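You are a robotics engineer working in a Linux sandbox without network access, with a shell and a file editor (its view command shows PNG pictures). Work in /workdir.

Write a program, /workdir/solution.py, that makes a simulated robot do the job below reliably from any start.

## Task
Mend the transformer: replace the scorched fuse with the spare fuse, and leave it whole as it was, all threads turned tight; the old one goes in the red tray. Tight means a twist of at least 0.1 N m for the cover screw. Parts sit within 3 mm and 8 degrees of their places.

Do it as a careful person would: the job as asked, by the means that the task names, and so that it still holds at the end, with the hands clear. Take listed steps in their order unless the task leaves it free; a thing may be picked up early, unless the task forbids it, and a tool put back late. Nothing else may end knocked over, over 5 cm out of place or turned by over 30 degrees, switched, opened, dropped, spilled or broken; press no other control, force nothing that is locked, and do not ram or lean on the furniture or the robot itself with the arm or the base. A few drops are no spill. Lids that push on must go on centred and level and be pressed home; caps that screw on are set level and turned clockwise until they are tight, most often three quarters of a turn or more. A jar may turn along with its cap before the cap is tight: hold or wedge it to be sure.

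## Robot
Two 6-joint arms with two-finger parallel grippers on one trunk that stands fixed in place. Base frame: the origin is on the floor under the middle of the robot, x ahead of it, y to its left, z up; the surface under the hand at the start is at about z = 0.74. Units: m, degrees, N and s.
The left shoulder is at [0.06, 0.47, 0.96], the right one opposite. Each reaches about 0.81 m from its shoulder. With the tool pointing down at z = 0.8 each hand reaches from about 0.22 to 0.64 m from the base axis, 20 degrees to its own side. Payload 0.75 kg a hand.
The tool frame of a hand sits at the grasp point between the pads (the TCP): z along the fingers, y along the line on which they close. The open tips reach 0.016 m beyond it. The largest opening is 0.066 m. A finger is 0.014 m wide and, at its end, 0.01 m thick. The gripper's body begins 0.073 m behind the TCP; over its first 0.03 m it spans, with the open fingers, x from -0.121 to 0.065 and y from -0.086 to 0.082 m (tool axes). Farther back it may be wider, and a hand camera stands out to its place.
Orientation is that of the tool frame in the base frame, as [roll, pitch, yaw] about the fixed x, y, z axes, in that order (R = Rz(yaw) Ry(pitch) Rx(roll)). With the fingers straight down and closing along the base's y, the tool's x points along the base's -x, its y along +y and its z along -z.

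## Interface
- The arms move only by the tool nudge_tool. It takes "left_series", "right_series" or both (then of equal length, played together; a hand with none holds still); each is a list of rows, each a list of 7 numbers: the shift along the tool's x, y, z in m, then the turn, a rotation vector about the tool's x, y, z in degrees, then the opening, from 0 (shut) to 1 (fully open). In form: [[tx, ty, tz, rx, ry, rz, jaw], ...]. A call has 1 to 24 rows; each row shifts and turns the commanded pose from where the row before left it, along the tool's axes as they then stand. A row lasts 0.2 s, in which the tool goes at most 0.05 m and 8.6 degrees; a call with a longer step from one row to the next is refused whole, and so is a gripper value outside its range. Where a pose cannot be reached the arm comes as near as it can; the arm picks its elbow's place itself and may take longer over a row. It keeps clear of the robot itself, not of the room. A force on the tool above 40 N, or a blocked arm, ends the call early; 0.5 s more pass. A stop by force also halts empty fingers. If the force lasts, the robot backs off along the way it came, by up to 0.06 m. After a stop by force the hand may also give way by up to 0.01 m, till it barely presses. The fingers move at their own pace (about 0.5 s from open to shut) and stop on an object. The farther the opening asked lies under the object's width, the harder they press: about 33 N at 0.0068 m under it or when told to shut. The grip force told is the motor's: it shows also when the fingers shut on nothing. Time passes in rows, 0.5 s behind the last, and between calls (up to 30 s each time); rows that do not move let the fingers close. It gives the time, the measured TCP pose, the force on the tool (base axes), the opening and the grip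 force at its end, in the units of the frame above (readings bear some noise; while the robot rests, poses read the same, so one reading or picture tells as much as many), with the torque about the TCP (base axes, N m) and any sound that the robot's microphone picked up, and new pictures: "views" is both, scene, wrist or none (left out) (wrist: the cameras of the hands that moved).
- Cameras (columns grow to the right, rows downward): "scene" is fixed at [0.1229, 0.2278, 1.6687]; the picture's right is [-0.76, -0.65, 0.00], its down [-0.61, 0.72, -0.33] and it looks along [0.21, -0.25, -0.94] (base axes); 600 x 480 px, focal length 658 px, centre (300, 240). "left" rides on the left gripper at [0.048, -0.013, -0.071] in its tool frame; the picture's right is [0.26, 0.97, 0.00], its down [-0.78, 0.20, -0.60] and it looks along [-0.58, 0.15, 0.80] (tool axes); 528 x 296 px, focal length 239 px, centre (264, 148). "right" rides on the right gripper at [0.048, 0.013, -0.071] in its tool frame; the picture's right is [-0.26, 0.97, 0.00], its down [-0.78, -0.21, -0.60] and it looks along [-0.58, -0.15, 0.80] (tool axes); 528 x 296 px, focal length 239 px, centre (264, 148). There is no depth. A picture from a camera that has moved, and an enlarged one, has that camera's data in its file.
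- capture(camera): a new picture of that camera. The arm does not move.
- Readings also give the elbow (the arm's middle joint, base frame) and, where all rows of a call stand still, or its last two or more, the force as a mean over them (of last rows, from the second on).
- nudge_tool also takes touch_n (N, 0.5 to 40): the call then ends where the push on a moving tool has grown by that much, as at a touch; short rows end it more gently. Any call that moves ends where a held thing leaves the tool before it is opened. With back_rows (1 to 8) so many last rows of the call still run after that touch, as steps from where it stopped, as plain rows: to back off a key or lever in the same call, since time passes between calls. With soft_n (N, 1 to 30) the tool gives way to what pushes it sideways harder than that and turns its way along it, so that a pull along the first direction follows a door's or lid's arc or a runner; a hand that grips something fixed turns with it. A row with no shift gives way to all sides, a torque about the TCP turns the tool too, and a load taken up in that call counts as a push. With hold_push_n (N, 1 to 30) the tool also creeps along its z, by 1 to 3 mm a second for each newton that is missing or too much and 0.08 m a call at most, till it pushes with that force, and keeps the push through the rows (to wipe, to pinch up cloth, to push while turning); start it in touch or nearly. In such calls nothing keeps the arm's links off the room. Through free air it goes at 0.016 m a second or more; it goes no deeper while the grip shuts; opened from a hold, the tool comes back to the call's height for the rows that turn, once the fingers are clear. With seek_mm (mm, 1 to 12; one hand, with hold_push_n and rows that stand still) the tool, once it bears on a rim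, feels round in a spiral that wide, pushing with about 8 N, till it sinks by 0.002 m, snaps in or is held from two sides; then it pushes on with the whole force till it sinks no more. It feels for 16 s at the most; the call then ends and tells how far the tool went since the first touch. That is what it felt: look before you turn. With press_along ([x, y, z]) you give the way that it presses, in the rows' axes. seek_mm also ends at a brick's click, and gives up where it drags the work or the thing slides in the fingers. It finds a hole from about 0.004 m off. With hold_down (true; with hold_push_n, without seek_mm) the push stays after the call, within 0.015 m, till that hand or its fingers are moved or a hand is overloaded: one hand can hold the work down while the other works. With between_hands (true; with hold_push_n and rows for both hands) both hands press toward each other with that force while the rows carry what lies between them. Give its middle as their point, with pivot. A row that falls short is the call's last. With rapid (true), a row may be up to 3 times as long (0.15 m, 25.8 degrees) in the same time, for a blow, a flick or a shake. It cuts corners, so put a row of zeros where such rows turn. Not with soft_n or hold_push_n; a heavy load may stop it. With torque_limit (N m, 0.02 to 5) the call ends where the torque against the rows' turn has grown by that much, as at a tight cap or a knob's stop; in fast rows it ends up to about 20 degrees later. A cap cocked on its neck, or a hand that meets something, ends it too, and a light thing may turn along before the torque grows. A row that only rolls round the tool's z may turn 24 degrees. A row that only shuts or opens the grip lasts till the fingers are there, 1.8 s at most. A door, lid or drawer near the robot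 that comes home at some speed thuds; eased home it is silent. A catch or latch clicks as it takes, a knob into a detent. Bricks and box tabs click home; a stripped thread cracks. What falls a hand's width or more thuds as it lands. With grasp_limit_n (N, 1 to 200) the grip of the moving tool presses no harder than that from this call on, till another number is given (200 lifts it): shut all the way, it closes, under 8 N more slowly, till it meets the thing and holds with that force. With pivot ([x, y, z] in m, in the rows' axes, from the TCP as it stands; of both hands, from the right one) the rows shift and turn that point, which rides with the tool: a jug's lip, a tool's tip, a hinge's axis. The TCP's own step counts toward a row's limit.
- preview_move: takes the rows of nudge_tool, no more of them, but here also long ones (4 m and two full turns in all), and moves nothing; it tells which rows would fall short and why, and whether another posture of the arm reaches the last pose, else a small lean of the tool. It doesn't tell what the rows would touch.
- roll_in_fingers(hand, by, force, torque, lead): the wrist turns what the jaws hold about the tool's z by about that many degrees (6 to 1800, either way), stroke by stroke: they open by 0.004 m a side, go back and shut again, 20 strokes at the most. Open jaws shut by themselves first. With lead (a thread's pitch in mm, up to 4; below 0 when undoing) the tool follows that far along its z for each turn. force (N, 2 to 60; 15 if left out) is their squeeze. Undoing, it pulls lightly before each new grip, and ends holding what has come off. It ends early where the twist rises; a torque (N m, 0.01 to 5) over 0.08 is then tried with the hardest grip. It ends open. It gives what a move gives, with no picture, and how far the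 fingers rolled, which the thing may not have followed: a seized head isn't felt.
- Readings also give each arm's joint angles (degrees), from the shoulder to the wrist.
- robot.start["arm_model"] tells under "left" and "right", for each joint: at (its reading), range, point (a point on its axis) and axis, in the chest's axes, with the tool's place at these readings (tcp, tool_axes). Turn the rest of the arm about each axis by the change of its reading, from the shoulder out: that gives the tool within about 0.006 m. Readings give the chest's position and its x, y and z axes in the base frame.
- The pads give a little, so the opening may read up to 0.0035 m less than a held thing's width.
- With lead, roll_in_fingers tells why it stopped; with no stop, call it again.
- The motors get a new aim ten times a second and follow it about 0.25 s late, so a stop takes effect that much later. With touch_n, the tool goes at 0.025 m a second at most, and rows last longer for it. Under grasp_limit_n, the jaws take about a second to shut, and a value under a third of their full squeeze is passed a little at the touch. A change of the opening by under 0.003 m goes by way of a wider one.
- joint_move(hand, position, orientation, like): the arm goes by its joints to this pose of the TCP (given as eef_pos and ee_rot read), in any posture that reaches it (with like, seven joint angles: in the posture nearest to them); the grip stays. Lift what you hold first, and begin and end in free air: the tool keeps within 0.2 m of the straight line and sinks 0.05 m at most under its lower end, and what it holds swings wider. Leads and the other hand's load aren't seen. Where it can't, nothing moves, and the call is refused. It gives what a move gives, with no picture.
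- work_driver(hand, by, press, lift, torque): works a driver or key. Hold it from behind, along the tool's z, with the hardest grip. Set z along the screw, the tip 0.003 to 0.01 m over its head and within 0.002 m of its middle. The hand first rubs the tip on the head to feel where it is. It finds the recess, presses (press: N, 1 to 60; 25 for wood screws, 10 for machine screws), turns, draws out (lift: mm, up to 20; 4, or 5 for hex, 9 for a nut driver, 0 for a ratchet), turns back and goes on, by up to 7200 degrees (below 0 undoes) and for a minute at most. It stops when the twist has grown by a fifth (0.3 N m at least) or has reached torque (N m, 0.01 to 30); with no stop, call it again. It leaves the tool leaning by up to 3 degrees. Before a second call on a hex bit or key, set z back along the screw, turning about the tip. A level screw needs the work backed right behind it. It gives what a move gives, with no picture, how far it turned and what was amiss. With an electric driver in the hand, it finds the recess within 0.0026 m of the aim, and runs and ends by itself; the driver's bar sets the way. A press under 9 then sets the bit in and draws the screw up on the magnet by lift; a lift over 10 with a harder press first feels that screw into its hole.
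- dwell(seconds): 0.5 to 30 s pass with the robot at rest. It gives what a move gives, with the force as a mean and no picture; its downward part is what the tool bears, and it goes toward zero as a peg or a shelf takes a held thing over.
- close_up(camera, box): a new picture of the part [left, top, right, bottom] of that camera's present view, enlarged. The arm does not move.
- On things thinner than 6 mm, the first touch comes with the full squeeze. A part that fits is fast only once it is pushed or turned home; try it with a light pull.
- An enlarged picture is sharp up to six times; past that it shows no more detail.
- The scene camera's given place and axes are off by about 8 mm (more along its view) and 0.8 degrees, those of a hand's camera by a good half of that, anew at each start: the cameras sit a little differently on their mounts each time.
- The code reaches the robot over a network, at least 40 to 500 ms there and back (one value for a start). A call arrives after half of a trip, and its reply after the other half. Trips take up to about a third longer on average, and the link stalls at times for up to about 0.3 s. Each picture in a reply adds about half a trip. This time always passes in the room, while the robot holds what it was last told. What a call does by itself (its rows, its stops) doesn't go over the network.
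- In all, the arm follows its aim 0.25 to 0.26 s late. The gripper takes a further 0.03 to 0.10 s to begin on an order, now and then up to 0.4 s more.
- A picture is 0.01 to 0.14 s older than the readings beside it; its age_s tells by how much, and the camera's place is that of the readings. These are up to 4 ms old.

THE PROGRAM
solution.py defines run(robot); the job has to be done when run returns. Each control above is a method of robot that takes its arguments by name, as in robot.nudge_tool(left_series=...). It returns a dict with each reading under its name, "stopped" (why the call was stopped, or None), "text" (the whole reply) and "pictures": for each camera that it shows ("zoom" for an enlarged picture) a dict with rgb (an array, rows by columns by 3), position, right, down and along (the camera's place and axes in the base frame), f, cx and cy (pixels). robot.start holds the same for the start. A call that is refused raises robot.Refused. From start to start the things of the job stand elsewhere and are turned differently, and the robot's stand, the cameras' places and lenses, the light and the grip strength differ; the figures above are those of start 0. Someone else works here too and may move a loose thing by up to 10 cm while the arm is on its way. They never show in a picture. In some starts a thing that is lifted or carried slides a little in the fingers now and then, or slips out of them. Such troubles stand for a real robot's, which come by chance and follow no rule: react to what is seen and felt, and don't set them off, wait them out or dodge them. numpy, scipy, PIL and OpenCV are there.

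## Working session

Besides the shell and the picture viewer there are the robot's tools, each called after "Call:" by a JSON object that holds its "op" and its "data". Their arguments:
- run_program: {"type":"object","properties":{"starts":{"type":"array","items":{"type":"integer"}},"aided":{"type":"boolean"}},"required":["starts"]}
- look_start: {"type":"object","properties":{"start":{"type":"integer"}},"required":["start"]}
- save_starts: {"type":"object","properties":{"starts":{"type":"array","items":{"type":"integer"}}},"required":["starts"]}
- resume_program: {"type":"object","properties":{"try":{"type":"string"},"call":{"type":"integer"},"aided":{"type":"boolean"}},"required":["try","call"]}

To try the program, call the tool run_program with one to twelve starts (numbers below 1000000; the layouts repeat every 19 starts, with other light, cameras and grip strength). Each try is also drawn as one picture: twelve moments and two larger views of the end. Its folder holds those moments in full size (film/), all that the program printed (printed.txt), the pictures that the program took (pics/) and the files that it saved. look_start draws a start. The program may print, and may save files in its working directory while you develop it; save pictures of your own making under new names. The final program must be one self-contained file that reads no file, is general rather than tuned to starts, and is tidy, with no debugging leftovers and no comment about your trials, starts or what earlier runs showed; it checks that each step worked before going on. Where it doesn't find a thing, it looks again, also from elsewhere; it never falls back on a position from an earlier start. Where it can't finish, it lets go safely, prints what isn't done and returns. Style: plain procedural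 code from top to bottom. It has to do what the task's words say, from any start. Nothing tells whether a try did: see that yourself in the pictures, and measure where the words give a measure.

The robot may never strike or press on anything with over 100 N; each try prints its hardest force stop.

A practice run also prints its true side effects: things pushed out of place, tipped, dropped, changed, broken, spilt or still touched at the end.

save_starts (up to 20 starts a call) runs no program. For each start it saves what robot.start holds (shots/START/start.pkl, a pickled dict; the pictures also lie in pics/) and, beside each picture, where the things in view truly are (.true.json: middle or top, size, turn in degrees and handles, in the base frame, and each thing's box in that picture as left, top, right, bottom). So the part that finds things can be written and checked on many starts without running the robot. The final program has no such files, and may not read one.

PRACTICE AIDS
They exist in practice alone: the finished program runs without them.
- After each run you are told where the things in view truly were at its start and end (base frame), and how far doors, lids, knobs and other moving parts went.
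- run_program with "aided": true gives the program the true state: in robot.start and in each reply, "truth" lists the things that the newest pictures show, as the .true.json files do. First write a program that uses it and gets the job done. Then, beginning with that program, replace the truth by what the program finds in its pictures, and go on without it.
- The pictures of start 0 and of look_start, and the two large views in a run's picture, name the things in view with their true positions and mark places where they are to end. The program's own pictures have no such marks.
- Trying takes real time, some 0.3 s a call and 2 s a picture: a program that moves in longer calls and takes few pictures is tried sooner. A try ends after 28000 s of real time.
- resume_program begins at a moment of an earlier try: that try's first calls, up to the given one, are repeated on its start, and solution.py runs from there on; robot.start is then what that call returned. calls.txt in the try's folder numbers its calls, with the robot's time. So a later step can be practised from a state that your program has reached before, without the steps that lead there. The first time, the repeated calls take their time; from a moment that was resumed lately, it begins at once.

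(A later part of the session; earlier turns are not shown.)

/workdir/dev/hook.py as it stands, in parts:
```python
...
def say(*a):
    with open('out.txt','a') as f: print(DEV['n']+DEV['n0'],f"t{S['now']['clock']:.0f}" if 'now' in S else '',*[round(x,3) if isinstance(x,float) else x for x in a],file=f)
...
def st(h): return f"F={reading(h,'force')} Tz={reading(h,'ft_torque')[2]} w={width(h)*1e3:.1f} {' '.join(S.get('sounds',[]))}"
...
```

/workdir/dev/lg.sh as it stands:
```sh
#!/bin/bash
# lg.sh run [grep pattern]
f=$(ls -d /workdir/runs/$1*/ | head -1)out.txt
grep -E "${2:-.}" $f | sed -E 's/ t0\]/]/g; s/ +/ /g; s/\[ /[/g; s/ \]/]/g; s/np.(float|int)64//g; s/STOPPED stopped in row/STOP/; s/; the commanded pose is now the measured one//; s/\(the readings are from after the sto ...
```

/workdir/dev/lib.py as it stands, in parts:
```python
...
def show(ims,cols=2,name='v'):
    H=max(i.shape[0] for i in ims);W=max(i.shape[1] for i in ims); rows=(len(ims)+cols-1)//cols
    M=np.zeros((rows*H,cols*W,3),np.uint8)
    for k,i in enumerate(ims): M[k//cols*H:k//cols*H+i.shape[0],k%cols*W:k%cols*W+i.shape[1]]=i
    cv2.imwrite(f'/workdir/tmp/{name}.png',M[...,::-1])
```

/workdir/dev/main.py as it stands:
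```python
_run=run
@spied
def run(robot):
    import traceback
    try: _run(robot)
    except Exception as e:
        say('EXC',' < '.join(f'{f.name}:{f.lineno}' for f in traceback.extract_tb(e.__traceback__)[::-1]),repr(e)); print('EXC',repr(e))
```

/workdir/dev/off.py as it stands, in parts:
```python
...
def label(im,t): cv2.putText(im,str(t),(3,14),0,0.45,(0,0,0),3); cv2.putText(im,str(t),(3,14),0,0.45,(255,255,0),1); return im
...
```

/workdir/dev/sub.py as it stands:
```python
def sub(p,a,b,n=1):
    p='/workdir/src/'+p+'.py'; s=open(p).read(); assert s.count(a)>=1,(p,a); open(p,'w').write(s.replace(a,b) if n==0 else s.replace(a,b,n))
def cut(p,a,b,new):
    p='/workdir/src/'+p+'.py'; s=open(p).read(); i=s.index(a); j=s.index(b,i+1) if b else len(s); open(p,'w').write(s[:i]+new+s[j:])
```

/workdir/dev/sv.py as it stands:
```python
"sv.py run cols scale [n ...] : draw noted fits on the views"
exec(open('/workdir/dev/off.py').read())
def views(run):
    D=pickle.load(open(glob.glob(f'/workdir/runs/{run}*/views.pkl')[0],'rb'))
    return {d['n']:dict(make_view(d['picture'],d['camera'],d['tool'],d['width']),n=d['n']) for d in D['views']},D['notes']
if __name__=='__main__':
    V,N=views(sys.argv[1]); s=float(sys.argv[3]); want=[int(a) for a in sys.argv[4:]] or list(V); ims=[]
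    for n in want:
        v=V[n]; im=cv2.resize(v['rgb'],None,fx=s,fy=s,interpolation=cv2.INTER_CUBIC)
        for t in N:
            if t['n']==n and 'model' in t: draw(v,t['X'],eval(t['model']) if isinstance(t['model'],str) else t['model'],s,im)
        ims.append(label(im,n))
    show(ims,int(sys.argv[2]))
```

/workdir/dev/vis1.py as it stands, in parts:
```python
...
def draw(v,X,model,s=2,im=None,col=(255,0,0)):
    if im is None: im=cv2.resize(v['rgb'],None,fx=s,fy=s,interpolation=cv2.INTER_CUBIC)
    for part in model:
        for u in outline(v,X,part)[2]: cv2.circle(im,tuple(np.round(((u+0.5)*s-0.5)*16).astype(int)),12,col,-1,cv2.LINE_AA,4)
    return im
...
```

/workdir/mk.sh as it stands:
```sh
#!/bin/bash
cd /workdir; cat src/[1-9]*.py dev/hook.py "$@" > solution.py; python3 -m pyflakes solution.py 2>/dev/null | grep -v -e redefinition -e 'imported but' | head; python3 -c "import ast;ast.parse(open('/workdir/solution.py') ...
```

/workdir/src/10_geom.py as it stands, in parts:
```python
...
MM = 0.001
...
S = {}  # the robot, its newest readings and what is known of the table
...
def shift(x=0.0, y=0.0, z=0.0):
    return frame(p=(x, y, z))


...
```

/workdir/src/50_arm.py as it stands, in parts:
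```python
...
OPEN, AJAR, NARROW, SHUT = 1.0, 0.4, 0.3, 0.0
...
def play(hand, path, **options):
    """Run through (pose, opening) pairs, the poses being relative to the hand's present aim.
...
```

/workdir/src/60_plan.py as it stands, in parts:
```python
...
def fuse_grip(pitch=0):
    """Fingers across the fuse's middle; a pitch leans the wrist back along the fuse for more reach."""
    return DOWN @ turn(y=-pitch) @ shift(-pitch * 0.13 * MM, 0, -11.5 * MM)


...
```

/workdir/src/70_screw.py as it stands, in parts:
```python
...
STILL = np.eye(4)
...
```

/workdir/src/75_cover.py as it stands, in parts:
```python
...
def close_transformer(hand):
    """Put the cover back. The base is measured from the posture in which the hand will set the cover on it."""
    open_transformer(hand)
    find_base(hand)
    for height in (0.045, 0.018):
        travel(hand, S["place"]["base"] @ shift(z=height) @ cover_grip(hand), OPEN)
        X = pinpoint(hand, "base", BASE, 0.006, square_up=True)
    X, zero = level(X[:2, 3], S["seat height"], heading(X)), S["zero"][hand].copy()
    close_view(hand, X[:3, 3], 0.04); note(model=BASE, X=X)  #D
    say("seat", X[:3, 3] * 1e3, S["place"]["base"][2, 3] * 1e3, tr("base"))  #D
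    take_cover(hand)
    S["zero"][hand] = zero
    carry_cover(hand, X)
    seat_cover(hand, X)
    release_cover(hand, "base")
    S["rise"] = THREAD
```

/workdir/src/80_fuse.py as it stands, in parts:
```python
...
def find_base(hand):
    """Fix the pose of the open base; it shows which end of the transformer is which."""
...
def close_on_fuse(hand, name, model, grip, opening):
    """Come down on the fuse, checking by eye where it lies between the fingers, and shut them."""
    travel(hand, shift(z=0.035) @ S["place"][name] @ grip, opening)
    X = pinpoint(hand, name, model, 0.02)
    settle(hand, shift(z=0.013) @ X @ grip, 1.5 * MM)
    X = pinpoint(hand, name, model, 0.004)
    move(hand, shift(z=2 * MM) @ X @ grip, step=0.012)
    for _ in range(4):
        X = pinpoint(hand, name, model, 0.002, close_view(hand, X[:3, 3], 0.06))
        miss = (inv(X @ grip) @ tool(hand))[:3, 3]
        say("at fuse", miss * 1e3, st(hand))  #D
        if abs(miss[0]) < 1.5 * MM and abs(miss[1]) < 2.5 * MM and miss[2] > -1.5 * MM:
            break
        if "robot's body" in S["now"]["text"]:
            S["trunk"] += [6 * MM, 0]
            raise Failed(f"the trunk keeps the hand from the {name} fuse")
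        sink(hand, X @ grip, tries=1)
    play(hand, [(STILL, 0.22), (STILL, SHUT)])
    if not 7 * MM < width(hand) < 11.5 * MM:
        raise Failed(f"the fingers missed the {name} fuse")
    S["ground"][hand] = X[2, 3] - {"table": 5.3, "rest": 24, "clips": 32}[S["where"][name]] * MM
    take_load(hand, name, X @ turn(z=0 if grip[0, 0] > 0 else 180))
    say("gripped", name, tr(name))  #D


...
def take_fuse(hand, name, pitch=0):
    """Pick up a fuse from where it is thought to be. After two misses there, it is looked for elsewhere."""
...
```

View /workdir/tmp/v.png

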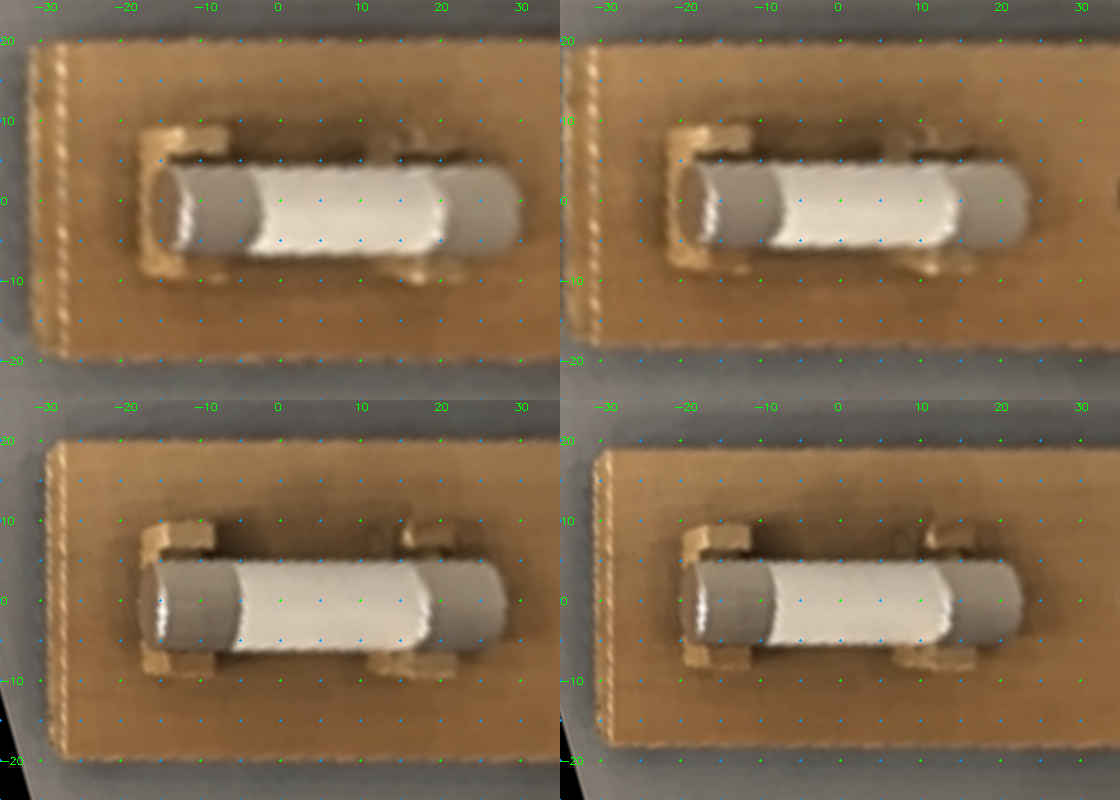

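```bash
cd /workdir && python3 - <<'EOF'
exec(open('/workdir/dev/sv.py').read().split("if __name__")[0])
ims=[]
for run,ns in (('048_start59',(297,299)),('048_start57',(218,))):
    V,N=views(run)
    for n in ns:
        v=V[n]; im=v['rgb'].copy()
        for t in N:
            if t['n']==n and 'model' in t: draw(v,t['X'],t['model'],1,im)
        ims.append(label(im,n))
show(ims,3)
EOF
dev/lg.sh 048_start59 'locate|TROUBLE|recognise|relay|lies|laid|shortfall|drawn' 130 | sed -n '/^2[2-9]/,/^31/p' | grep -v -E 'locate \.[789]'; dev/lg.sh 048_start57 'locate|base |travel' 130 | sed -n '/^19/,/^22/p' | grep -v -E 'locate \.[789]'
```

```text
24 t53 locate .674 [.1 -.4 . -.1 . -.]
29 t60 locate .512 [-.9 1.2 -. .3 -.1 .5]
36 t71 locate .641 [.1 .1 -. .3 -.3 1.1]
45 t87 locate .512 [.3 -.1 -. .4 -. .1]
53 t100 locate .657 [.1 1.7 -. .4 -.2 -.6]
60 t112 locate .629 [-.1 1.5 -. .5 -.2 -.1]
68 t125 locate .611 [-.2 1.4 -. .4 -.2 -.2]
75 t137 locate .613 [-1. 1.7 -. .3 -.1 .2]
82 t148 locate .612 [.3 1.6 -. .5 -.1 -.1]
89 t160 locate .583 [-.4 1.9 -. .4 -.2 -.]
97 t173 locate .6 [.3 1.7 -. .4 -.1 -.]
104 t184 locate .655 [.9 1.9 -. .4 -.2 .2]
112 t197 locate .675 [-.8 1.8 -. .4 -.3 -.2]
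120 t210 locate .641 [-.4 1.9 -. .5 -.2 .]
129 t226 locate .539 [-.4 .1 -. .2 -.2 -1.]
137 t240 locate .64 [-.7 1. -. .2 -.2 .1]
145 t253 locate .546 [-.7 .4 -. .2 -.1 .2]
153 t266 locate .667 [-.1 1.6 -. .5 -.2 .9]
161 t279 locate .6 [-.1 2. -. .3 -.1 .1]
170 t294 locate .637 [1. 1. -. .5 -.2 -.]
177 t306 locate .655 [-.4 1.3 -. .5 -.2 .1]
187 t322 locate .616 [1. 1. -. .5 -.2 .2]
193 t332 recognise cover [(0.9), (0.0)] [.29 -.17 .8]
195 t334 locate 1.0 [.6 -2.5 -.1 -.9 .3 .]
221 t370 locate 1.0 [-.1 1.5 -6.1 .2 .4 3.6]
223 t374 locate .514 [-3.2 3.8 -1.1 .1 .7 .2]
234 t385 locate .689 [-.1 -.2 -.1 .2 . .1]
241 t394 recognise tray [(0.72)] [.35 -.01 .76]
247 t404 recognise tray [(0.74)] [.35 -.01 .76]
247 t404 shortfall rest .028 .219 [. . .]
250 t413 recognise rest [(0.84)] [.22 .1 .77]
252 t416 shortfall rest .01 .237 [9.71 -1.55 .06]
257 t424 drawn [1.34 -1.17 -.21 .03 .09 -.59] F=[-5.7, 9.9, 9.0] Tz=0.01 w=3.9 
258 t426 drawn [9.6 -1.6 -.21 -.01 .06 -.67] F=[-7.0, 6.6, 7.3] Tz=0.01 w=3.9 
262 t431 recognise rest [(0.84)] [.25 .1 .76]
264 t434 locate .671 [.8 .9 2.1 -3.5 .1 -.3]
264 t434 shortfall rest .0 .265 [22.09 -.17 -1.21]
264 t434 relay .014 right 10 [.34 -.5]
267 t460 recognise rest [(0.79)] [.23 .09 .76]
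277 t471 locate .63 [-.3 .3 -.2 .6 .6 .2]
279 t473 locate .57 [.1 .1 -.1 .6 .7 .1]
287 t489 laid [. .3 2.8 .1 . .1] F=[-7.2, 1.4, 7.8] Tz=0.02 w=8.8 
290 t492 lies [spare [.342, -.505, .745] y171 t27]
292 t498 locate .427 [-1.7 6.3 -2.8 .9 3.2 -.5]
297 t506 recognise spare [(0.9), (0.0), (0.0)] [.35 -.5 .74]
299 t509 locate .188 [-3.2 .4 .1 -. -. 1.1]
299 t509 TROUBLE fit_spare the spare is not where it was [cover [.283, -.354, .767] y-142] [base [.299, -.188, .768] y-86] [screw 
303 t518 locate .513 [1.4 .2 -.3 -. -.2 .]
308 t527 recognise spare [(0.36), (0.0), (0.0)] [.3 -.45 .75]
320 t547 recognise spare [(0.95), (0.89), (0.68), (0.61), (0.58), (0.49)] [.3 -.44 .74]
322 t558 recognise spare [(0.92), (0.0), (0.0)] [.3 -.45 .74]
329 t566 locate 1.0 [.4 -.2 .3 . .2 -.2]
331 t568 locate 1.0 [-. .1 .1 . .2 -.]
363 t612 locate .529 [-4.4 -.6 . -.1 .2 -.1]
373 t624 recognise cover [(0.89), (0.11)] [.28 -.35 .79]
375 t627 locate 1.0 [.3 1.6 -.9 -.3 .2 -.1]
378 t629 locate 1.0 [-.1 .4 .2 .2 . .]
411 t670 locate 1.0 [.4 -.9 -1.2 .2 .2 .2]
413 t672 recognise cover [(0.89), (0.0)] [.29 -.17 .8]
415 t674 locate 1.0 [.4 -.4 .2 .2 .7 -.1]
20 t40 shortfall base .0 .274 [5.19 -8.12 .1]
20 t40 travel left [.27 . .86] z .86 room .023
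193 t320 travel left [.22 .16 .87] z .818 room .025
195 t322 travel left [.24 .17 .82] z .816 room .025
197 t325 travel left [.28 .04 .86] z .814 room .025
199 t330 locate .437 [-3.2 3.9 -1. 2.1 1. 1.]
199 t330 travel left [.26 -.04 .83] z .86 room .023
202 t333 base [.27 -.01 .8] -99.96 [base [.259, -.01, .768] y-103]
202 t333 travel left [.24 .25 .87] z .86 room .023
204 t336 travel left [.26 .2 .83] z .826 room .025
206 t340 travel left [.24 .21 .81] z .82 room .024
215 t348 travel left [.26 -.04 .83] z .86 room .023
218 t352 locate .274 [-4.8 -11.6 -2.7 .1 . 4.2]
218 t352 TROUBLE fit_spare the base is not where it was [cover [.341, .251, .767] y-88] [base [.259, -.01, .768] y-103] [screw [.3
219 t355 travel left [.4 .1 .8] z .82 room .024
227 t369 travel left [.27 .03 .85] z .82 room .024
```

View /workdir/tmp/v.png

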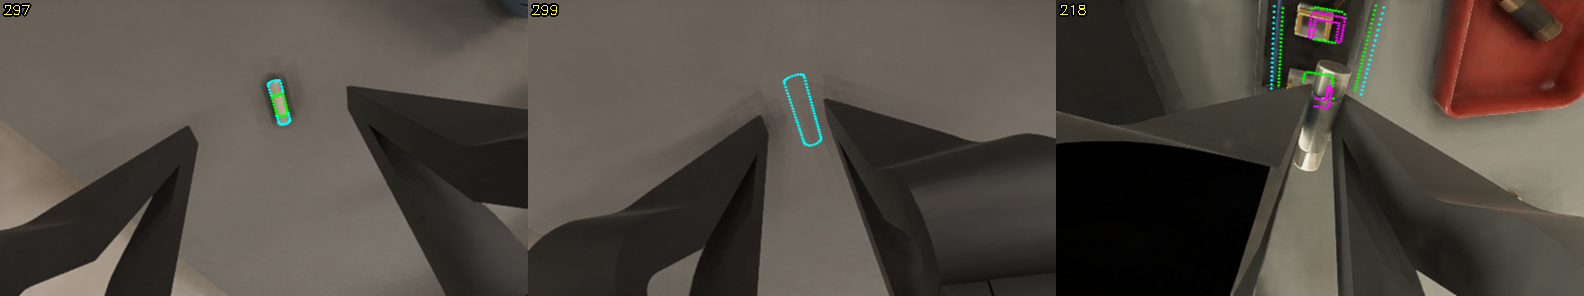

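```bash
cd /workdir && python3 - <<'EOF'
import sys; sys.path.insert(0,'dev')
from sub import *
sub('60_plan','shift(-pitch * 0.13 * MM, 0, -11.5 * MM)','shift(-pitch * 0.22 * MM, 0, -11.5 * MM)')
sub('80_fuse','''        find_base(hand)
    take_fuse(hand, "spare")
''','''        find_base(hand)
    zero = S["zero"][hand].copy()
    take_fuse(hand, "spare")
    S["zero"][hand] = zero
''')
sub('80_fuse','''    play(hand, [(STILL, 0.22), (STILL, SHUT)])
''','''    play(hand, [(STILL, 0.22), (STILL, SHUT)])
    say("shut", st(hand))  #D
''')
EOF
./mk.sh dev/main.py
```

```text
(no output)
```

Call:
{"op": "run_program", "data": {"starts": [66,67,68,69,70,71,72,73,74,75,76,77], "aided": true}}

```text
start 66: the program ran to its end; ended at 636 s after 419 calls; force stops 0; side effects: none; picture: runs/049_start66/film.png
truly, at the start (base frame, m): transformer base middle [0.314, -0.186, 0.768], turned -79.0 degrees; blue transformer cover middle [0.312, -0.173, 0.772], turned -79.0 degrees; spare fuse middle [0.265, 0.098, 0.764], turned -105.0 degrees; cover screw middle [0.312, -0.173, 0.796], turned -79.0 degrees; red tray top [0.404, 0.005, 0.744], turned -35.0 degrees; orange screwdriver middle [0.291, -0.383, 0.85], turned -68.0 degrees; wooden tool stand middle [0.289, -0.378, 0.773], turned -62.0 degrees; wooden fuse rest middle [0.261, 0.08, 0.751], turned -105.0 degrees; red tray middle [0.404, 0.005, 0.752], turned -35.0 degrees; transformer leaflet middle [0.659, -0.129, 0.873], turned -82.0 degrees
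truly, at the end (base frame, m): transformer base middle [0.316, -0.192, 0.768], turned -79.0 degrees; blue transformer cover middle [0.313, -0.179, 0.772], turned -79.0 degrees; spare fuse middle [0.32, -0.215, 0.772], turned -79.0 degrees; cover screw middle [0.313, -0.178, 0.796], turned -20.0 degrees; scorched fuse middle [0.405, 0.011, 0.749], turned -124.0 degrees; red tray top [0.404, 0.005, 0.744], turned -35.0 degrees; orange screwdriver middle [0.291, -0.383, 0.85], turned -68.0 degrees; wooden tool stand middle [0.289, -0.378, 0.773], turned -62.0 degrees; wooden fuse rest middle [0.26, 0.08, 0.751], turned -105.0 degrees

start 67: the program ran to its end; ended at 816 s after 446 calls; force stops 0; side effects: none; picture: runs/049_start67/film.png
truly, at the start (base frame, m): transformer base middle [0.283, -0.21, 0.768], turned -112.0 degrees; blue transformer cover middle [0.288, -0.197, 0.772], turned -112.0 degrees; spare fuse middle [0.244, -0.001, 0.764], turned -100.0 degrees; cover screw middle [0.288, -0.197, 0.796], turned -112.0 degrees; red tray top [0.347, -0.044, 0.744], turned -88.0 degrees; orange screwdriver middle [0.295, -0.407, 0.85], turned -113.0 degrees; wooden fuse rest middle [0.242, -0.019, 0.751], turned -100.0 degrees; red tray middle [0.347, -0.044, 0.752], turned -88.0 degrees; wooden tool stand middle [0.297, -0.402, 0.773], turned -107.0 degrees; transformer leaflet middle [0.599, -0.066, 0.873], turned -98.0 degrees
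truly, at the end (base frame, m): transformer base middle [0.286, -0.208, 0.768], turned -116.0 degrees; blue transformer cover middle [0.293, -0.196, 0.772], turned -116.0 degrees; spare fuse middle [0.276, -0.229, 0.772], turned -116.0 degrees; cover screw middle [0.292, -0.196, 0.796], turned -41.0 degrees; scorched fuse middle [0.352, -0.045, 0.749], turned -126.0 degrees; red tray top [0.347, -0.044, 0.744], turned -88.0 degrees; orange screwdriver middle [0.295, -0.407, 0.85], turned -113.0 degrees; wooden tool stand middle [0.297, -0.402, 0.773], turned -107.0 degrees; cream cord switch middle [0.42, 0.55, 0.748], turned -20.0 degrees; brown mailer right inner wall middle [0.295, 0.631, 0.741], turned to 0.0 degrees (shut 90.0, open 0.0); brown mailer right wall top middle [0.295, 0.67, 0.741], turned to 0.0 degrees (shut 90.0, open 0.0)
truly, parts that move: brown mailer right inner wall turns from 90 (shut) to 0 (open) degrees: 0 at the start, 0 to 0 on the way, 0 at the end; brown mailer right wall top turns from 90 (shut) to 0 (open) degrees: 0 at the start, 0 to 0 on the way, 0 at the end

start 68: the program ran to its end; ended at 663 s after 420 calls; force stops 0; side effects: none; picture: runs/049_start68/film.png
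truly, at the start (base frame, m): transformer base middle [0.451, -0.101, 0.768], turned -116.0 degrees; blue transformer cover middle [0.457, -0.089, 0.772], turned -116.0 degrees; spare fuse middle [0.34, 0.084, 0.764], turned -98.0 degrees; cover screw middle [0.457, -0.089, 0.796], turned -116.0 degrees; red tray top [0.321, -0.056, 0.744], turned 91.0 degrees; orange screwdriver middle [0.464, -0.275, 0.85], turned -129.0 degrees; wooden tool stand middle [0.467, -0.271, 0.773], turned -123.0 degrees; wooden fuse rest middle [0.339, 0.066, 0.751], turned -98.0 degrees; red tray middle [0.321, -0.056, 0.752], turned 91.0 degrees; transformer leaflet middle [0.695, -0.025, 0.873], turned -73.0 degrees
truly, at the end (base frame, m): transformer base middle [0.455, -0.099, 0.768], turned -119.0 degrees; blue transformer cover middle [0.462, -0.086, 0.772], turned -119.0 degrees; spare fuse middle [0.444, -0.118, 0.772], turned -119.0 degrees; cover screw middle [0.462, -0.086, 0.796], turned -58.0 degrees; scorched fuse middle [0.325, -0.055, 0.749], turned -120.0 degrees; red tray top [0.321, -0.056, 0.744], turned 91.0 degrees; orange screwdriver middle [0.464, -0.275, 0.85], turned -129.0 degrees; wooden tool stand middle [0.467, -0.271, 0.773], turned -123.0 degrees; wooden fuse rest middle [0.337, 0.067, 0.751], turned -98.0 degrees; red tray middle [0.321, -0.056, 0.752], turned 91.0 degrees

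start 69: the program ran to its end; ended at 964 s after 610 calls; force stops 2, the hardest at 40 N; side effects: none; picture: runs/049_start69/film.png
truly, at the start (base frame, m): transformer base middle [0.242, -0.225, 0.768], turned -82.0 degrees; blue transformer cover middle [0.24, -0.211, 0.772], turned -82.0 degrees; spare fuse middle [0.319, 0.141, 0.764], turned -111.0 degrees; cover screw middle [0.24, -0.211, 0.796], turned -82.0 degrees; red tray top [0.351, -0.036, 0.744], turned -117.0 degrees; orange screwdriver middle [0.404, -0.3, 0.85], turned -73.0 degrees; red tray middle [0.351, -0.036, 0.752], turned -117.0 degrees; wooden fuse rest middle [0.313, 0.124, 0.751], turned -111.0 degrees; wooden tool stand middle [0.402, -0.295, 0.773], turned -67.0 degrees; transformer leaflet middle [0.609, -0.085, 0.873], turned -93.0 degrees
truly, at the end (base frame, m): transformer base middle [0.247, -0.21, 0.768], turned -85.0 degrees; blue transformer cover middle [0.246, -0.197, 0.772], turned -85.0 degrees; spare fuse middle [0.249, -0.234, 0.772], turned 95.0 degrees; cover screw middle [0.246, -0.196, 0.796], turned 59.0 degrees; scorched fuse middle [0.353, -0.028, 0.749], turned -128.0 degrees; red tray top [0.351, -0.036, 0.744], turned -117.0 degrees; orange screwdriver middle [0.404, -0.3, 0.85], turned -73.0 degrees; wooden tool stand middle [0.402, -0.295, 0.773], turned -67.0 degrees; wooden fuse rest middle [0.311, 0.125, 0.751], turned -109.0 degrees; cream cord switch middle [0.42, 0.6, 0.748], turned -20.0 degrees
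truly, parts that move: brown mailer right inner wall turns from 90 (shut) to 0 (open) degrees: 0 at the start, 0 to 0 on the way, 0 at the end

start 70: the program ran to its end; ended at 799 s after 496 calls; force stops 0; side effects: none; picture: runs/049_start70/film.png
truly, at the start (base frame, m): transformer base middle [0.283, -0.315, 0.768], turned -72.0 degrees; blue transformer cover middle [0.279, -0.302, 0.772], turned -72.0 degrees; red tray top [0.44, -0.02, 0.744], turned -90.0 degrees; orange screwdriver middle [0.445, -0.488, 0.85], turned -122.0 degrees; wooden fuse rest middle [0.223, -0.092, 0.751], turned -97.0 degrees; red tray middle [0.44, -0.02, 0.752], turned -90.0 degrees; wooden tool stand middle [0.448, -0.483, 0.773], turned -116.0 degrees; transformer leaflet middle [0.649, -0.125, 0.873], turned -77.0 degrees
truly, at the end (base frame, m): transformer base middle [0.29, -0.31, 0.768], turned -73.0 degrees; blue transformer cover middle [0.285, -0.297, 0.772], turned -73.0 degrees; spare fuse middle [0.296, -0.331, 0.772], turned -73.0 degrees; cover screw middle [0.285, -0.296, 0.796], turned 45.0 degrees; scorched fuse middle [0.442, -0.012, 0.749], turned -127.0 degrees; red tray top [0.44, -0.02, 0.744], turned -90.0 degrees; wooden tool stand middle [0.448, -0.483, 0.773], turned -116.0 degrees; brown mailer right inner wall middle [0.345, 0.581, 0.741], turned to 0.0 degrees (shut 90.0, open 0.0); cream cord switch middle [0.47, 0.5, 0.748], turned -20.0 degrees; wooden fuse rest middle [0.257, -0.088, 0.751], turned -94.0 degrees; brown mailer right wall top middle [0.345, 0.62, 0.741], turned to 0.0 degrees (shut 90.0, open 0.0); brown mailer right front ear middle [0.248, 0.672, 0.741], turned to -0.0 degrees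 (shut 90.0, open 0.0); brown mailer right outer wall middle [0.345, 0.66, 0.741], turned to -0.0 degrees (shut 90.0, open 0.0)
truly, parts that move: brown mailer right inner wall turns from 90 (shut) to 0 (open) degrees: 0 at the start, 0 to 0 on the way, 0 at the end; brown mailer right wall top turns from 90 (shut) to 0 (open) degrees: 0 at the start, 0 to 0 on the way, 0 at the end; brown mailer right front ear turns from 90 (shut) to 0 (open) degrees: -0 at the start, -0 to -0 on the way, -0 at the end; brown mailer right outer wall turns from 90 (shut) to 0 (open) degrees: -0 at the start, -0 to -0 on the way, -0 at the end

start 71: the program ran to its end; ended at 582 s after 328 calls; force stops 0; side effects: none; picture: runs/049_start71/film.png
truly, at the start (base frame, m): transformer base middle [0.408, -0.093, 0.768], turned -114.0 degrees; blue transformer cover middle [0.414, -0.08, 0.772], turned -114.0 degrees; spare fuse middle [0.403, 0.129, 0.764], turned -84.0 degrees; cover screw middle [0.414, -0.08, 0.796], turned -114.0 degrees; red tray top [0.274, 0.178, 0.744], turned -1.0 degrees; orange screwdriver middle [0.43, -0.301, 0.85], turned -122.0 degrees; wooden tool stand middle [0.433, -0.296, 0.773], turned -116.0 degrees; red tray middle [0.274, 0.178, 0.752], turned -1.0 degrees; wooden fuse rest middle [0.406, 0.111, 0.751], turned -84.0 degrees; transformer leaflet middle [0.674, -0.037, 0.873], turned -109.0 degrees
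truly, at the end (base frame, m): transformer base middle [0.389, -0.12, 0.768], turned -116.0 degrees; blue transformer cover middle [0.289, -0.083, 0.767], turned -118.0 degrees; spare fuse middle [0.379, -0.14, 0.772], turned 64.0 degrees; cover screw middle [0.289, -0.082, 0.791], turned -13.0 degrees; scorched fuse middle [0.305, 0.172, 0.749], turned -146.0 degrees; red tray top [0.274, 0.178, 0.744], turned -1.0 degrees; orange screwdriver middle [0.43, -0.301, 0.85], turned -122.0 degrees; wooden tool stand middle [0.433, -0.296, 0.773], turned -116.0 degrees; red tray middle [0.274, 0.178, 0.752], turned -1.0 degrees; wooden fuse rest middle [0.406, 0.112, 0.751], turned -84.0 degrees; cream cord switch middle [0.47, 0.6, 0.748], turned -20.0 degrees
fit_spare: the base is not where it was
fit_spare: the spare slipped out of the fingers
fit_spare: the spare slipped out of the fingers
fit_spare: the fingers missed the spare fuse
fit_spare: the fingers missed the spare fuse
fit_spare: the spare fuse is out of reach
Not done: fit the spare fuse; put the cover back; tighten the cover screw

start 72: the program ran to its end; ended at 822 s after 493 calls; force stops 0; side effects: none; picture: runs/049_start72/film.png
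truly, at the start (base frame, m): transformer base middle [0.338, -0.156, 0.768], turned -155.0 degrees; blue transformer cover middle [0.351, -0.15, 0.772], turned -155.0 degrees; spare fuse middle [0.23, 0.092, 0.764], turned -98.0 degrees; cover screw middle [0.351, -0.15, 0.796], turned -155.0 degrees; red tray top [0.37, -0.002, 0.744], turned 7.0 degrees; orange screwdriver middle [0.39, -0.296, 0.85], turned -127.0 degrees; red tray middle [0.37, -0.002, 0.752], turned 7.0 degrees; wooden fuse rest middle [0.228, 0.074, 0.751], turned -98.0 degrees; wooden tool stand middle [0.393, -0.292, 0.773], turned -121.0 degrees; transformer leaflet middle [0.585, -0.172, 0.873], turned -83.0 degrees
truly, at the end (base frame, m): transformer base middle [0.333, -0.129, 0.768], turned -177.0 degrees; blue transformer cover middle [0.348, -0.128, 0.772], turned -177.0 degrees; spare fuse middle [0.311, -0.13, 0.772], turned -177.0 degrees; cover screw middle [0.347, -0.128, 0.796], turned -110.0 degrees; scorched fuse middle [0.376, 0.005, 0.749], turned -121.0 degrees; red tray top [0.37, -0.002, 0.744], turned 7.0 degrees; orange screwdriver middle [0.39, -0.296, 0.85], turned -127.0 degrees; wooden tool stand middle [0.393, -0.292, 0.773], turned -121.0 degrees; wooden fuse rest middle [0.232, 0.073, 0.751], turned -98.0 degrees; transformer leaflet middle [0.585, -0.172, 0.873], turned -83.0 degrees
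truly, parts that move: brown mailer right inner wall turns from 90 (shut) to 0 (open) degrees: 0 at the start, 0 to 0 on the way, 0 at the end

start 73: the program ran to its end; ended at 751 s after 455 calls; force stops 0; side effects: none; picture: runs/049_start73/film.png
truly, at the start (base frame, m): transformer base middle [0.228, -0.049, 0.768], turned -83.0 degrees; blue transformer cover middle [0.226, -0.035, 0.772], turned -83.0 degrees; spare fuse middle [0.382, 0.231, 0.764], turned -110.0 degrees; cover screw middle [0.226, -0.035, 0.796], turned -83.0 degrees; red tray top [0.371, 0.047, 0.744], turned -148.0 degrees; orange screwdriver middle [0.299, -0.253, 0.85], turned -77.0 degrees; wooden tool stand middle [0.298, -0.248, 0.773], turned -71.0 degrees; red tray middle [0.371, 0.047, 0.752], turned -148.0 degrees; wooden fuse rest middle [0.376, 0.213, 0.751], turned -110.0 degrees; transformer leaflet middle [0.602, 0.091, 0.873], turned -96.0 degrees
truly, at the end (base frame, m): transformer base middle [0.237, -0.05, 0.768], turned -81.0 degrees; blue transformer cover middle [0.235, -0.036, 0.772], turned -81.0 degrees; cover screw middle [0.235, -0.036, 0.796], turned -6.0 degrees; scorched fuse middle [0.372, 0.045, 0.749], turned -56.0 degrees; red tray top [0.371, 0.047, 0.744], turned -148.0 degrees; orange screwdriver middle [0.299, -0.253, 0.85], turned -77.0 degrees; wooden tool stand middle [0.298, -0.248, 0.773], turned -71.0 degrees; wooden fuse rest middle [0.375, 0.214, 0.751], turned -109.0 degrees

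start 74: the program ran to its end; ended at 798 s after 474 calls; force stops 0; side effects: none; picture: runs/049_start74/film.png
truly, at the start (base frame, m): transformer base middle [0.27, -0.075, 0.768], turned -117.0 degrees; blue transformer cover middle [0.276, -0.062, 0.772], turned -117.0 degrees; spare fuse middle [0.239, 0.098, 0.764], turned -83.0 degrees; red tray top [0.338, 0.14, 0.744], turned -108.0 degrees; orange screwdriver middle [0.281, -0.327, 0.85], turned -64.0 degrees; red tray middle [0.338, 0.14, 0.752], turned -108.0 degrees; wooden tool stand middle [0.279, -0.323, 0.773], turned -58.0 degrees; wooden fuse rest middle [0.242, 0.081, 0.751], turned -83.0 degrees; transformer leaflet middle [0.619, -0.046, 0.873], turned -75.0 degrees
truly, at the end (base frame, m): transformer base middle [0.26, -0.089, 0.768], turned -119.0 degrees; blue transformer cover middle [0.267, -0.077, 0.772], turned -119.0 degrees; spare fuse middle [0.248, -0.11, 0.773], turned -119.0 degrees; cover screw middle [0.266, -0.077, 0.796], turned -48.0 degrees; scorched fuse middle [0.343, 0.144, 0.749], turned -148.0 degrees; red tray top [0.338, 0.14, 0.744], turned -108.0 degrees; orange screwdriver middle [0.281, -0.327, 0.85], turned -64.0 degrees; wooden tool stand middle [0.279, -0.323, 0.773], turned -58.0 degrees; red tray middle [0.338, 0.14, 0.752], turned -108.0 degrees; cream cord switch middle [0.42, 0.6, 0.748], turned -20.0 degrees; wooden fuse rest middle [0.242, 0.081, 0.751], turned -83.0 degrees; brown mailer right inner wall middle [0.295, 0.681, 0.741], turned to 0.0 degrees (shut 90.0, open 0.0)
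truly, parts that move: brown mailer right inner wall turns from 90 (shut) to 0 (open) degrees: 0 at the start, 0 to 0 on the way, 0 at the end
fit_spare: the spare fuse is not held by its middle

start 75: the program ran to its end; ended at 698 s after 462 calls; force stops 1, the hardest at 40 N; side effects: none; picture: runs/049_start75/film.png
truly, at the start (base frame, m): transformer base middle [0.35, -0.175, 0.768], turned -81.0 degrees; blue transformer cover middle [0.348, -0.161, 0.772], turned -81.0 degrees; cover screw middle [0.348, -0.161, 0.796], turned -81.0 degrees; red tray top [0.345, 0.021, 0.744], turned 82.0 degrees; red tray middle [0.345, 0.021, 0.752], turned 82.0 degrees; wooden tool stand middle [0.337, -0.37, 0.773], turned -68.0 degrees; wooden fuse rest middle [0.214, 0.064, 0.751], turned -53.0 degrees; transformer leaflet middle [0.597, -0.15, 0.873], turned -98.0 degrees
truly, at the end (base frame, m): transformer base middle [0.353, -0.176, 0.768], turned -82.0 degrees; blue transformer cover middle [0.351, -0.162, 0.772], turned -82.0 degrees; spare fuse middle [0.356, -0.198, 0.772], turned -82.0 degrees; cover screw middle [0.351, -0.162, 0.796], turned -6.0 degrees; scorched fuse middle [0.343, 0.029, 0.749], turned -124.0 degrees; red tray top [0.345, 0.021, 0.744], turned 81.0 degrees; orange screwdriver middle [0.339, -0.375, 0.85], turned -74.0 degrees; wooden tool stand middle [0.337, -0.37, 0.773], turned -68.0 degrees; cream cord switch middle [0.42, 0.55, 0.748], turned -20.0 degrees; brown mailer right inner wall middle [0.295, 0.631, 0.741], turned to 0.0 degrees (shut 90.0, open 0.0); wooden fuse rest middle [0.248, 0.057, 0.751], turned -52.0 degrees; brown mailer right wall top middle [0.295, 0.67, 0.741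], turned to 0.0 degrees (shut 90.0, open 0.0)
truly, parts that move: brown mailer right inner wall turns from 90 (shut) to 0 (open) degrees: 0 at the start, 0 to 0 on the way, 0 at the end; brown mailer right wall top turns from 90 (shut) to 0 (open) degrees: 0 at the start, 0 to 0 on the way, 0 at the end

start 76: the program ran to its end; ended at 757 s after 487 calls; force stops 0; side effects: none; picture: runs/049_start76/film.png
truly, at the start (base frame, m): transformer base middle [0.259, -0.012, 0.768], turned -103.0 degrees; blue transformer cover middle [0.262, 0.002, 0.772], turned -103.0 degrees; spare fuse middle [0.212, 0.216, 0.764], turned -86.0 degrees; cover screw middle [0.262, 0.002, 0.796], turned -103.0 degrees; red tray top [0.369, -0.012, 0.744], turned 95.0 degrees; orange screwdriver middle [0.416, -0.214, 0.85], turned -70.0 degrees; wooden tool stand middle [0.414, -0.21, 0.773], turned -65.0 degrees; red tray middle [0.369, -0.012, 0.752], turned 95.0 degrees; wooden fuse rest middle [0.214, 0.198, 0.751], turned -86.0 degrees; transformer leaflet middle [0.616, 0.048, 0.873], turned -91.0 degrees
truly, at the end (base frame, m): transformer base middle [0.26, -0.023, 0.768], turned -97.0 degrees; blue transformer cover middle [0.262, -0.009, 0.772], turned -97.0 degrees; cover screw middle [0.262, -0.009, 0.796], turned -57.0 degrees; scorched fuse middle [0.374, -0.016, 0.749], turned -30.0 degrees; red tray top [0.369, -0.012, 0.744], turned 95.0 degrees; orange screwdriver middle [0.416, -0.214, 0.85], turned -70.0 degrees; wooden fuse rest middle [0.247, 0.196, 0.751], turned -86.0 degrees; wooden tool stand middle [0.414, -0.21, 0.773], turned -65.0 degrees

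start 77: the program ran to its end; ended at 914 s after 492 calls; force stops 0; side effects: none; picture: runs/049_start77/film.png
truly, at the start (base frame, m): transformer base middle [0.313, -0.034, 0.768], turned -12.0 degrees; blue transformer cover middle [0.299, -0.031, 0.772], turned -12.0 degrees; spare fuse middle [0.318, 0.114, 0.764], turned -97.0 degrees; cover screw middle [0.299, -0.031, 0.796], turned -12.0 degrees; red tray top [0.44, 0.13, 0.744], turned -90.0 degrees; orange screwdriver middle [0.471, -0.287, 0.85], turned -90.0 degrees; wooden fuse rest middle [0.317, 0.096, 0.751], turned -97.0 degrees; red tray middle [0.44, 0.13, 0.752], turned -90.0 degrees; wooden tool stand middle [0.471, -0.282, 0.773], turned -84.0 degrees; transformer leaflet middle [0.701, -0.035, 0.873], turned -82.0 degrees
truly, at the end (base frame, m): transformer base middle [0.312, -0.038, 0.768], turned -20.0 degrees; blue transformer cover middle [0.299, -0.033, 0.772], turned -20.0 degrees; spare fuse middle [0.333, -0.046, 0.772], turned -20.0 degrees; cover screw middle [0.299, -0.033, 0.796], turned 79.0 degrees; scorched fuse middle [0.437, 0.119, 0.749], turned 61.0 degrees; red tray top [0.44, 0.13, 0.744], turned -90.0 degrees; orange screwdriver middle [0.471, -0.287, 0.85], turned -90.0 degrees; wooden tool stand middle [0.471, -0.282, 0.773], turned -84.0 degrees; wooden fuse rest middle [0.315, 0.097, 0.751], turned -97.0 degrees; red tray middle [0.44, 0.13, 0.752], turned -90.0 degrees
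fit_spare: the spare is not where it was
fit_spare: the spare is not where it was
fit_spare: the spare is not where it was
fit_spare: the spare is not where it was
```

```bash
cd /workdir && dev/lg.sh 049_start71 'locate|TROUBLE|recognise|relay|lies|laid|shut|in hand|press|seated|fuse at|pull|STOP|^[0-9]+ t[0-9]+ base|gripped' 175 | sed -n '/^19/,$p' | grep -v -E 'locate (\.[789]|1\.0)' | sed -E 's/\[cover [^]]*\] y-?[0-9]+\]//; s/\[screw [^]]*\] y-?[0-9]+\]//'| head -64
```

```text
24 t51 locate .687 [-.8 -.7 . -.1 . .1]
29 t58 locate .459 [-5.8 .5 . -.1 .1 2.5]
75 t154 locate .698 [-4.6 .3 . -. . -.7]
97 t201 locate .682 [-4.4 .3 . -. . -.3]
107 t220 locate .692 [-4.9 -.2 . -. . -.5]
120 t246 recognise cover [(0.87), (0.3)] [.4 -.08 .8]
128 t255 cover in hand .991 [. -1.4 . -. -.4 -.1] F=[3.7, 4.3, 6.9] Tz=-.04 w=53.7 
131 t259 cover in hand .972 [-. -. .1 -. .1 .] F=[1.5, .3, -7.3] Tz=0.01 w=53.7 
133 t275 cover in hand .963 [. -. . .1 .1 .] F=[1.2, 1.5, 2.9] Tz=0.03 w=53.7 
136 t279 cover in hand 1.0 [.1 -. -.1 .1 -.1 -.] F=[1.5, 1.5, 2.9] Tz=-.02 w=53.7 
138 t281 cover in hand 1.0 [.1 . -.1 -.2 -. -.] F=[.1, -.6, 3.1] Tz=-.11 w=53.7 
140 t284 cover in hand .991 [. -. . .1 .1 -.] F=[.7, .9, 2.9] Tz=0.0 w=53.7 
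143 t288 cover in hand .991 [. -. -.1 . . -.] F=[1.3, 2.3, 3.0] Tz=0.12 w=53.7 
148 t295 locate .44 [-.4 .1 2.1 -.1 .6 .2]
151 t298 base [.4 -.09 .81] -117.435 [base [.397, -.097, .768] y-118]
160 t310 shut F=[3.1, 2.9, 6.2] Tz=-.04 w=8.8 
160 t310 gripped scorched [scorched [.386, -.117, .772] y-118]
161 t311 pull F=[2.5, 4.4, -11.8] Tz=-.06 w=8.8 
162 t313 pull F=[4.5, 5.6, -11.6] Tz=-.04 w=8.8 
163 t314 pull F=[1.5, 3.3, -12.0] Tz=-.02 w=8.8 
164 t315 pull F=[.6, 1.3, -6.4] Tz=-.06 w=8.8 heard: pop
167 t320 recognise tray [(0.56)] [.27 .17 .76]
173 t332 recognise tray [(0.6)] [.27 .17 .76]
173 t332 relay .016 left 0 [.27 .04]
176 t348 recognise rest [(0.81), (0.08)] [.4 .13 .76]
185 t361 shut F=[.1, -.8, 3.0] Tz=0.03 w=8.8 
185 t361 gripped spare [spare [.404, .13, .765] y-83 t17]
187 t363 fuse in hand spare .69 1.0 [.4 -.1 .2 . 2.3 .3] [-.69 .06 11.04]
192 t373 laid [1.9 -2.4 -.3 -.5 -.4 -.1] F=[-3.8, 8.0, 8.4] Tz=0.04 w=8.8 
195 t378 lies [spare [.272, .042, .745] y-34 t9]
198 t386 locate .394 [-.4 .7 -.1 .1 .2 .3]
201 t389 base [.4 -.09 .8] -117.104 [base [.392, -.103, .768] y-118]
203 t394 recognise spare [(0.87), (0.02), (0.01), (0.01), (0.0), (0.0)] [.28 .05 .75]
212 t412 shut F=[-5.7, -15.2, 3.1] Tz=0.04 w=8.9 
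212 t412 gripped spare [spare [.271, .04, .745] y-33 t9]
214 t414 fuse in hand spare .318 .341 [.1 . .3 . .6 .3] [1.77 -.04 10.6]
216 t419 fuse in hand spare .295 .679 [.2 1.3 1.8 -. -3.5 -.3] [1.91 -1.34 9.06]
223 t428 locate .696 [.1 .3 1.1 .2 .5 -.1]
225 t431 fuse at [3.5 -.9 9.6 -.6 -8.4 .2] 1 F=[-7.7, -8.7, 1.8] Tz=-.07 w=8.9 
226 t434 fuse at [.7 -.2 6.3 . -7.7 .3] 1 F=[.7, 1.3, 4.6] Tz=-.02 w=8.9 
227 t436 fuse at [.4 -.2 2.7 . -7.7 -.4] 1 F=[-8.4, -6.8, 6.4] Tz=0.02 w=8.9 
228 t438 fuse at [-.2 .3 2.4 -.2 -7.4 -.2] 1 F=[-1.4, -.4, -1.5] Tz=-.03 w=8.9 
229 t440 fuse at [-2.5 1.3 2.1 -.3 -6.7 .2] 1 F=[-3.2, -4.3, -5.1] Tz=0.06 w=8.9 
230 t443 fuse at [-7.4 2.8 -2. .3 2.6 .1] 1 F=[-3.5, -3.7, 13.2] Tz=0.04 w=8.9 heard: snap
231 t443 press 8 [spare [.389, -.118, .772] y63 t10] [base [.399, -.099, .768] y-117]
232 t446 fuse at [-11. 3.1 -6.2 .5 3.4 .2] 1 F=[-8.9, -9.9, 23.2] Tz=0.02 w=8.9 
233 t446 press 20 [spare [.389, -.118, .772] y63 t10] [base [.399, -.098, .768] y-117]
234 t449 fuse at [-10.6 2.7 -6. .4 3.3 .2] 1 F=[-2.3, -2.5, 1.1] Tz=0.01 w=8.9 
235 t449 press 1 [spare [.389, -.118, .772] y63 t10] [base [.399, -.098, .768] y-117]
239 t454 locate .475 [-11.4 4.2 -.9 -.2 .1 .9]
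239 t454 TROUBLE fit_spare the base is not where it was  [base [.399, -.098, .768] y-117]  [spare [.389, -.118
243 t460 locate .452 [7.6 -3.7 .8 .1 -1.1 .9]
246 t463 base [.4 -.09 .8] -116.444 [base [.399, -.098, .768] y-117]
255 t475 shut F=[3.8, 3.6, 5.9] Tz=-.06 w=9.1 
255 t475 gripped spare [spare [.389, -.118, .772] y63 t10]
256 t477 pull F=[2.1, 2.9, -12.6] Tz=-.06 w=9.0 
257 t478 pull F=[2.3, 2.6, -13.3] Tz=0.01 w=9.0 
258 t479 pull F=[2.5, 4.0, -11.8] Tz=-.01 w=9.0 
259 t480 pull F=[2.4, 3.9, -12.3] Tz=0.0 w=9.0 
260 t482 pull F=[3.1, 4.0, -12.8] Tz=-.05 w=9.0 
261 t483 pull F=[2.1, 2.7, -12.0] Tz=0.02 w=9.0 
262 t484 STOP 4 (right hand): the held thing left the tool
262 t484 TROUBLE fit_spare the spare slipped out of the fingers  [base [.388, -.12, .768] y-117]  [spare [.378
266 t491 locate .6 [16.2 -.5 .4 .2 -.3 .8]
```

```bash
cd /workdir && python3 dev/sv.py 049_start71 4 0.75 198 200 216 217 223 231 239 243; dev/lg.sh 049_start71 'locate|TROUBLE|recognise|relay|lies|laid|shut|in hand|press|seated|fuse at|STOP|gripped' 150 | sed -n '/^266/,$p' | grep -v -E 'locate (\.[789]|1\.0)' | sed -E 's/\[cover [^]]*\] y-?[0-9]+\]//; s/\[screw [^]]*\] y-?[0-9]+\]//'| head -20
```

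```text
266 t491 locate .6 [16.2 -.5 .4 .2 -.3 .8]
266 t491 locate .346 [-10. 1.2 .3 -.8 .2 .8]
274 t500 locate .665 [-.1 -.1 .1 .6 . -.2]
278 t505 locate .683 [.2 .1 -.1 .2 .7 -.]
279 t508 shut F=[-3.0, -3.2, 2.3] Tz=-.06 w=8.1 
279 t508 gripped spare [spare [.379, -.14, .772] y63 t6]
280 t509 STOP 3 (right hand): the held thing left the tool
286 t517 TROUBLE fit_spare the spare slipped out of the fingers  [base [.389, -.12, .768] y-117] [screw [.289, -.082,
290 t523 locate .48 [.4 -.1 .6 -.6 -.8 .1]
297 t532 locate .684 [-.9 .3 -.7 -.5 -.6 .2]
300 t536 shut F=[-4.0, -3.3, 6.9] Tz=-.02 w=0.3 
300 t536 TROUBLE fit_spare the fingers missed the spare fuse  [base [.389, -.12, .768] y-116] [screw [.289, -.082, .7
304 t542 locate .506 [-12.8 3.6 -.7 -3.2 -.2 -.]
314 t555 shut F=[-2.5, -1.9, 7.2] Tz=-.01 w=0.0 
328 t582 recognise spare [(0.56), (0.56), (0.48), (0.48), (0.47), (0.47)] [.27 -.01 .75]
328 t582 TROUBLE fit_spare the fingers missed the spare fuse  [base [.389, -.12, .768] y-116] [screw [.289, -.082, .7
328 t582 relay -1 None None None
328 t582 TROUBLE fit_spare the spare fuse is out of reach  [base [.389, -.12, .768] y-116] [screw [.289, -.082, .791]
```

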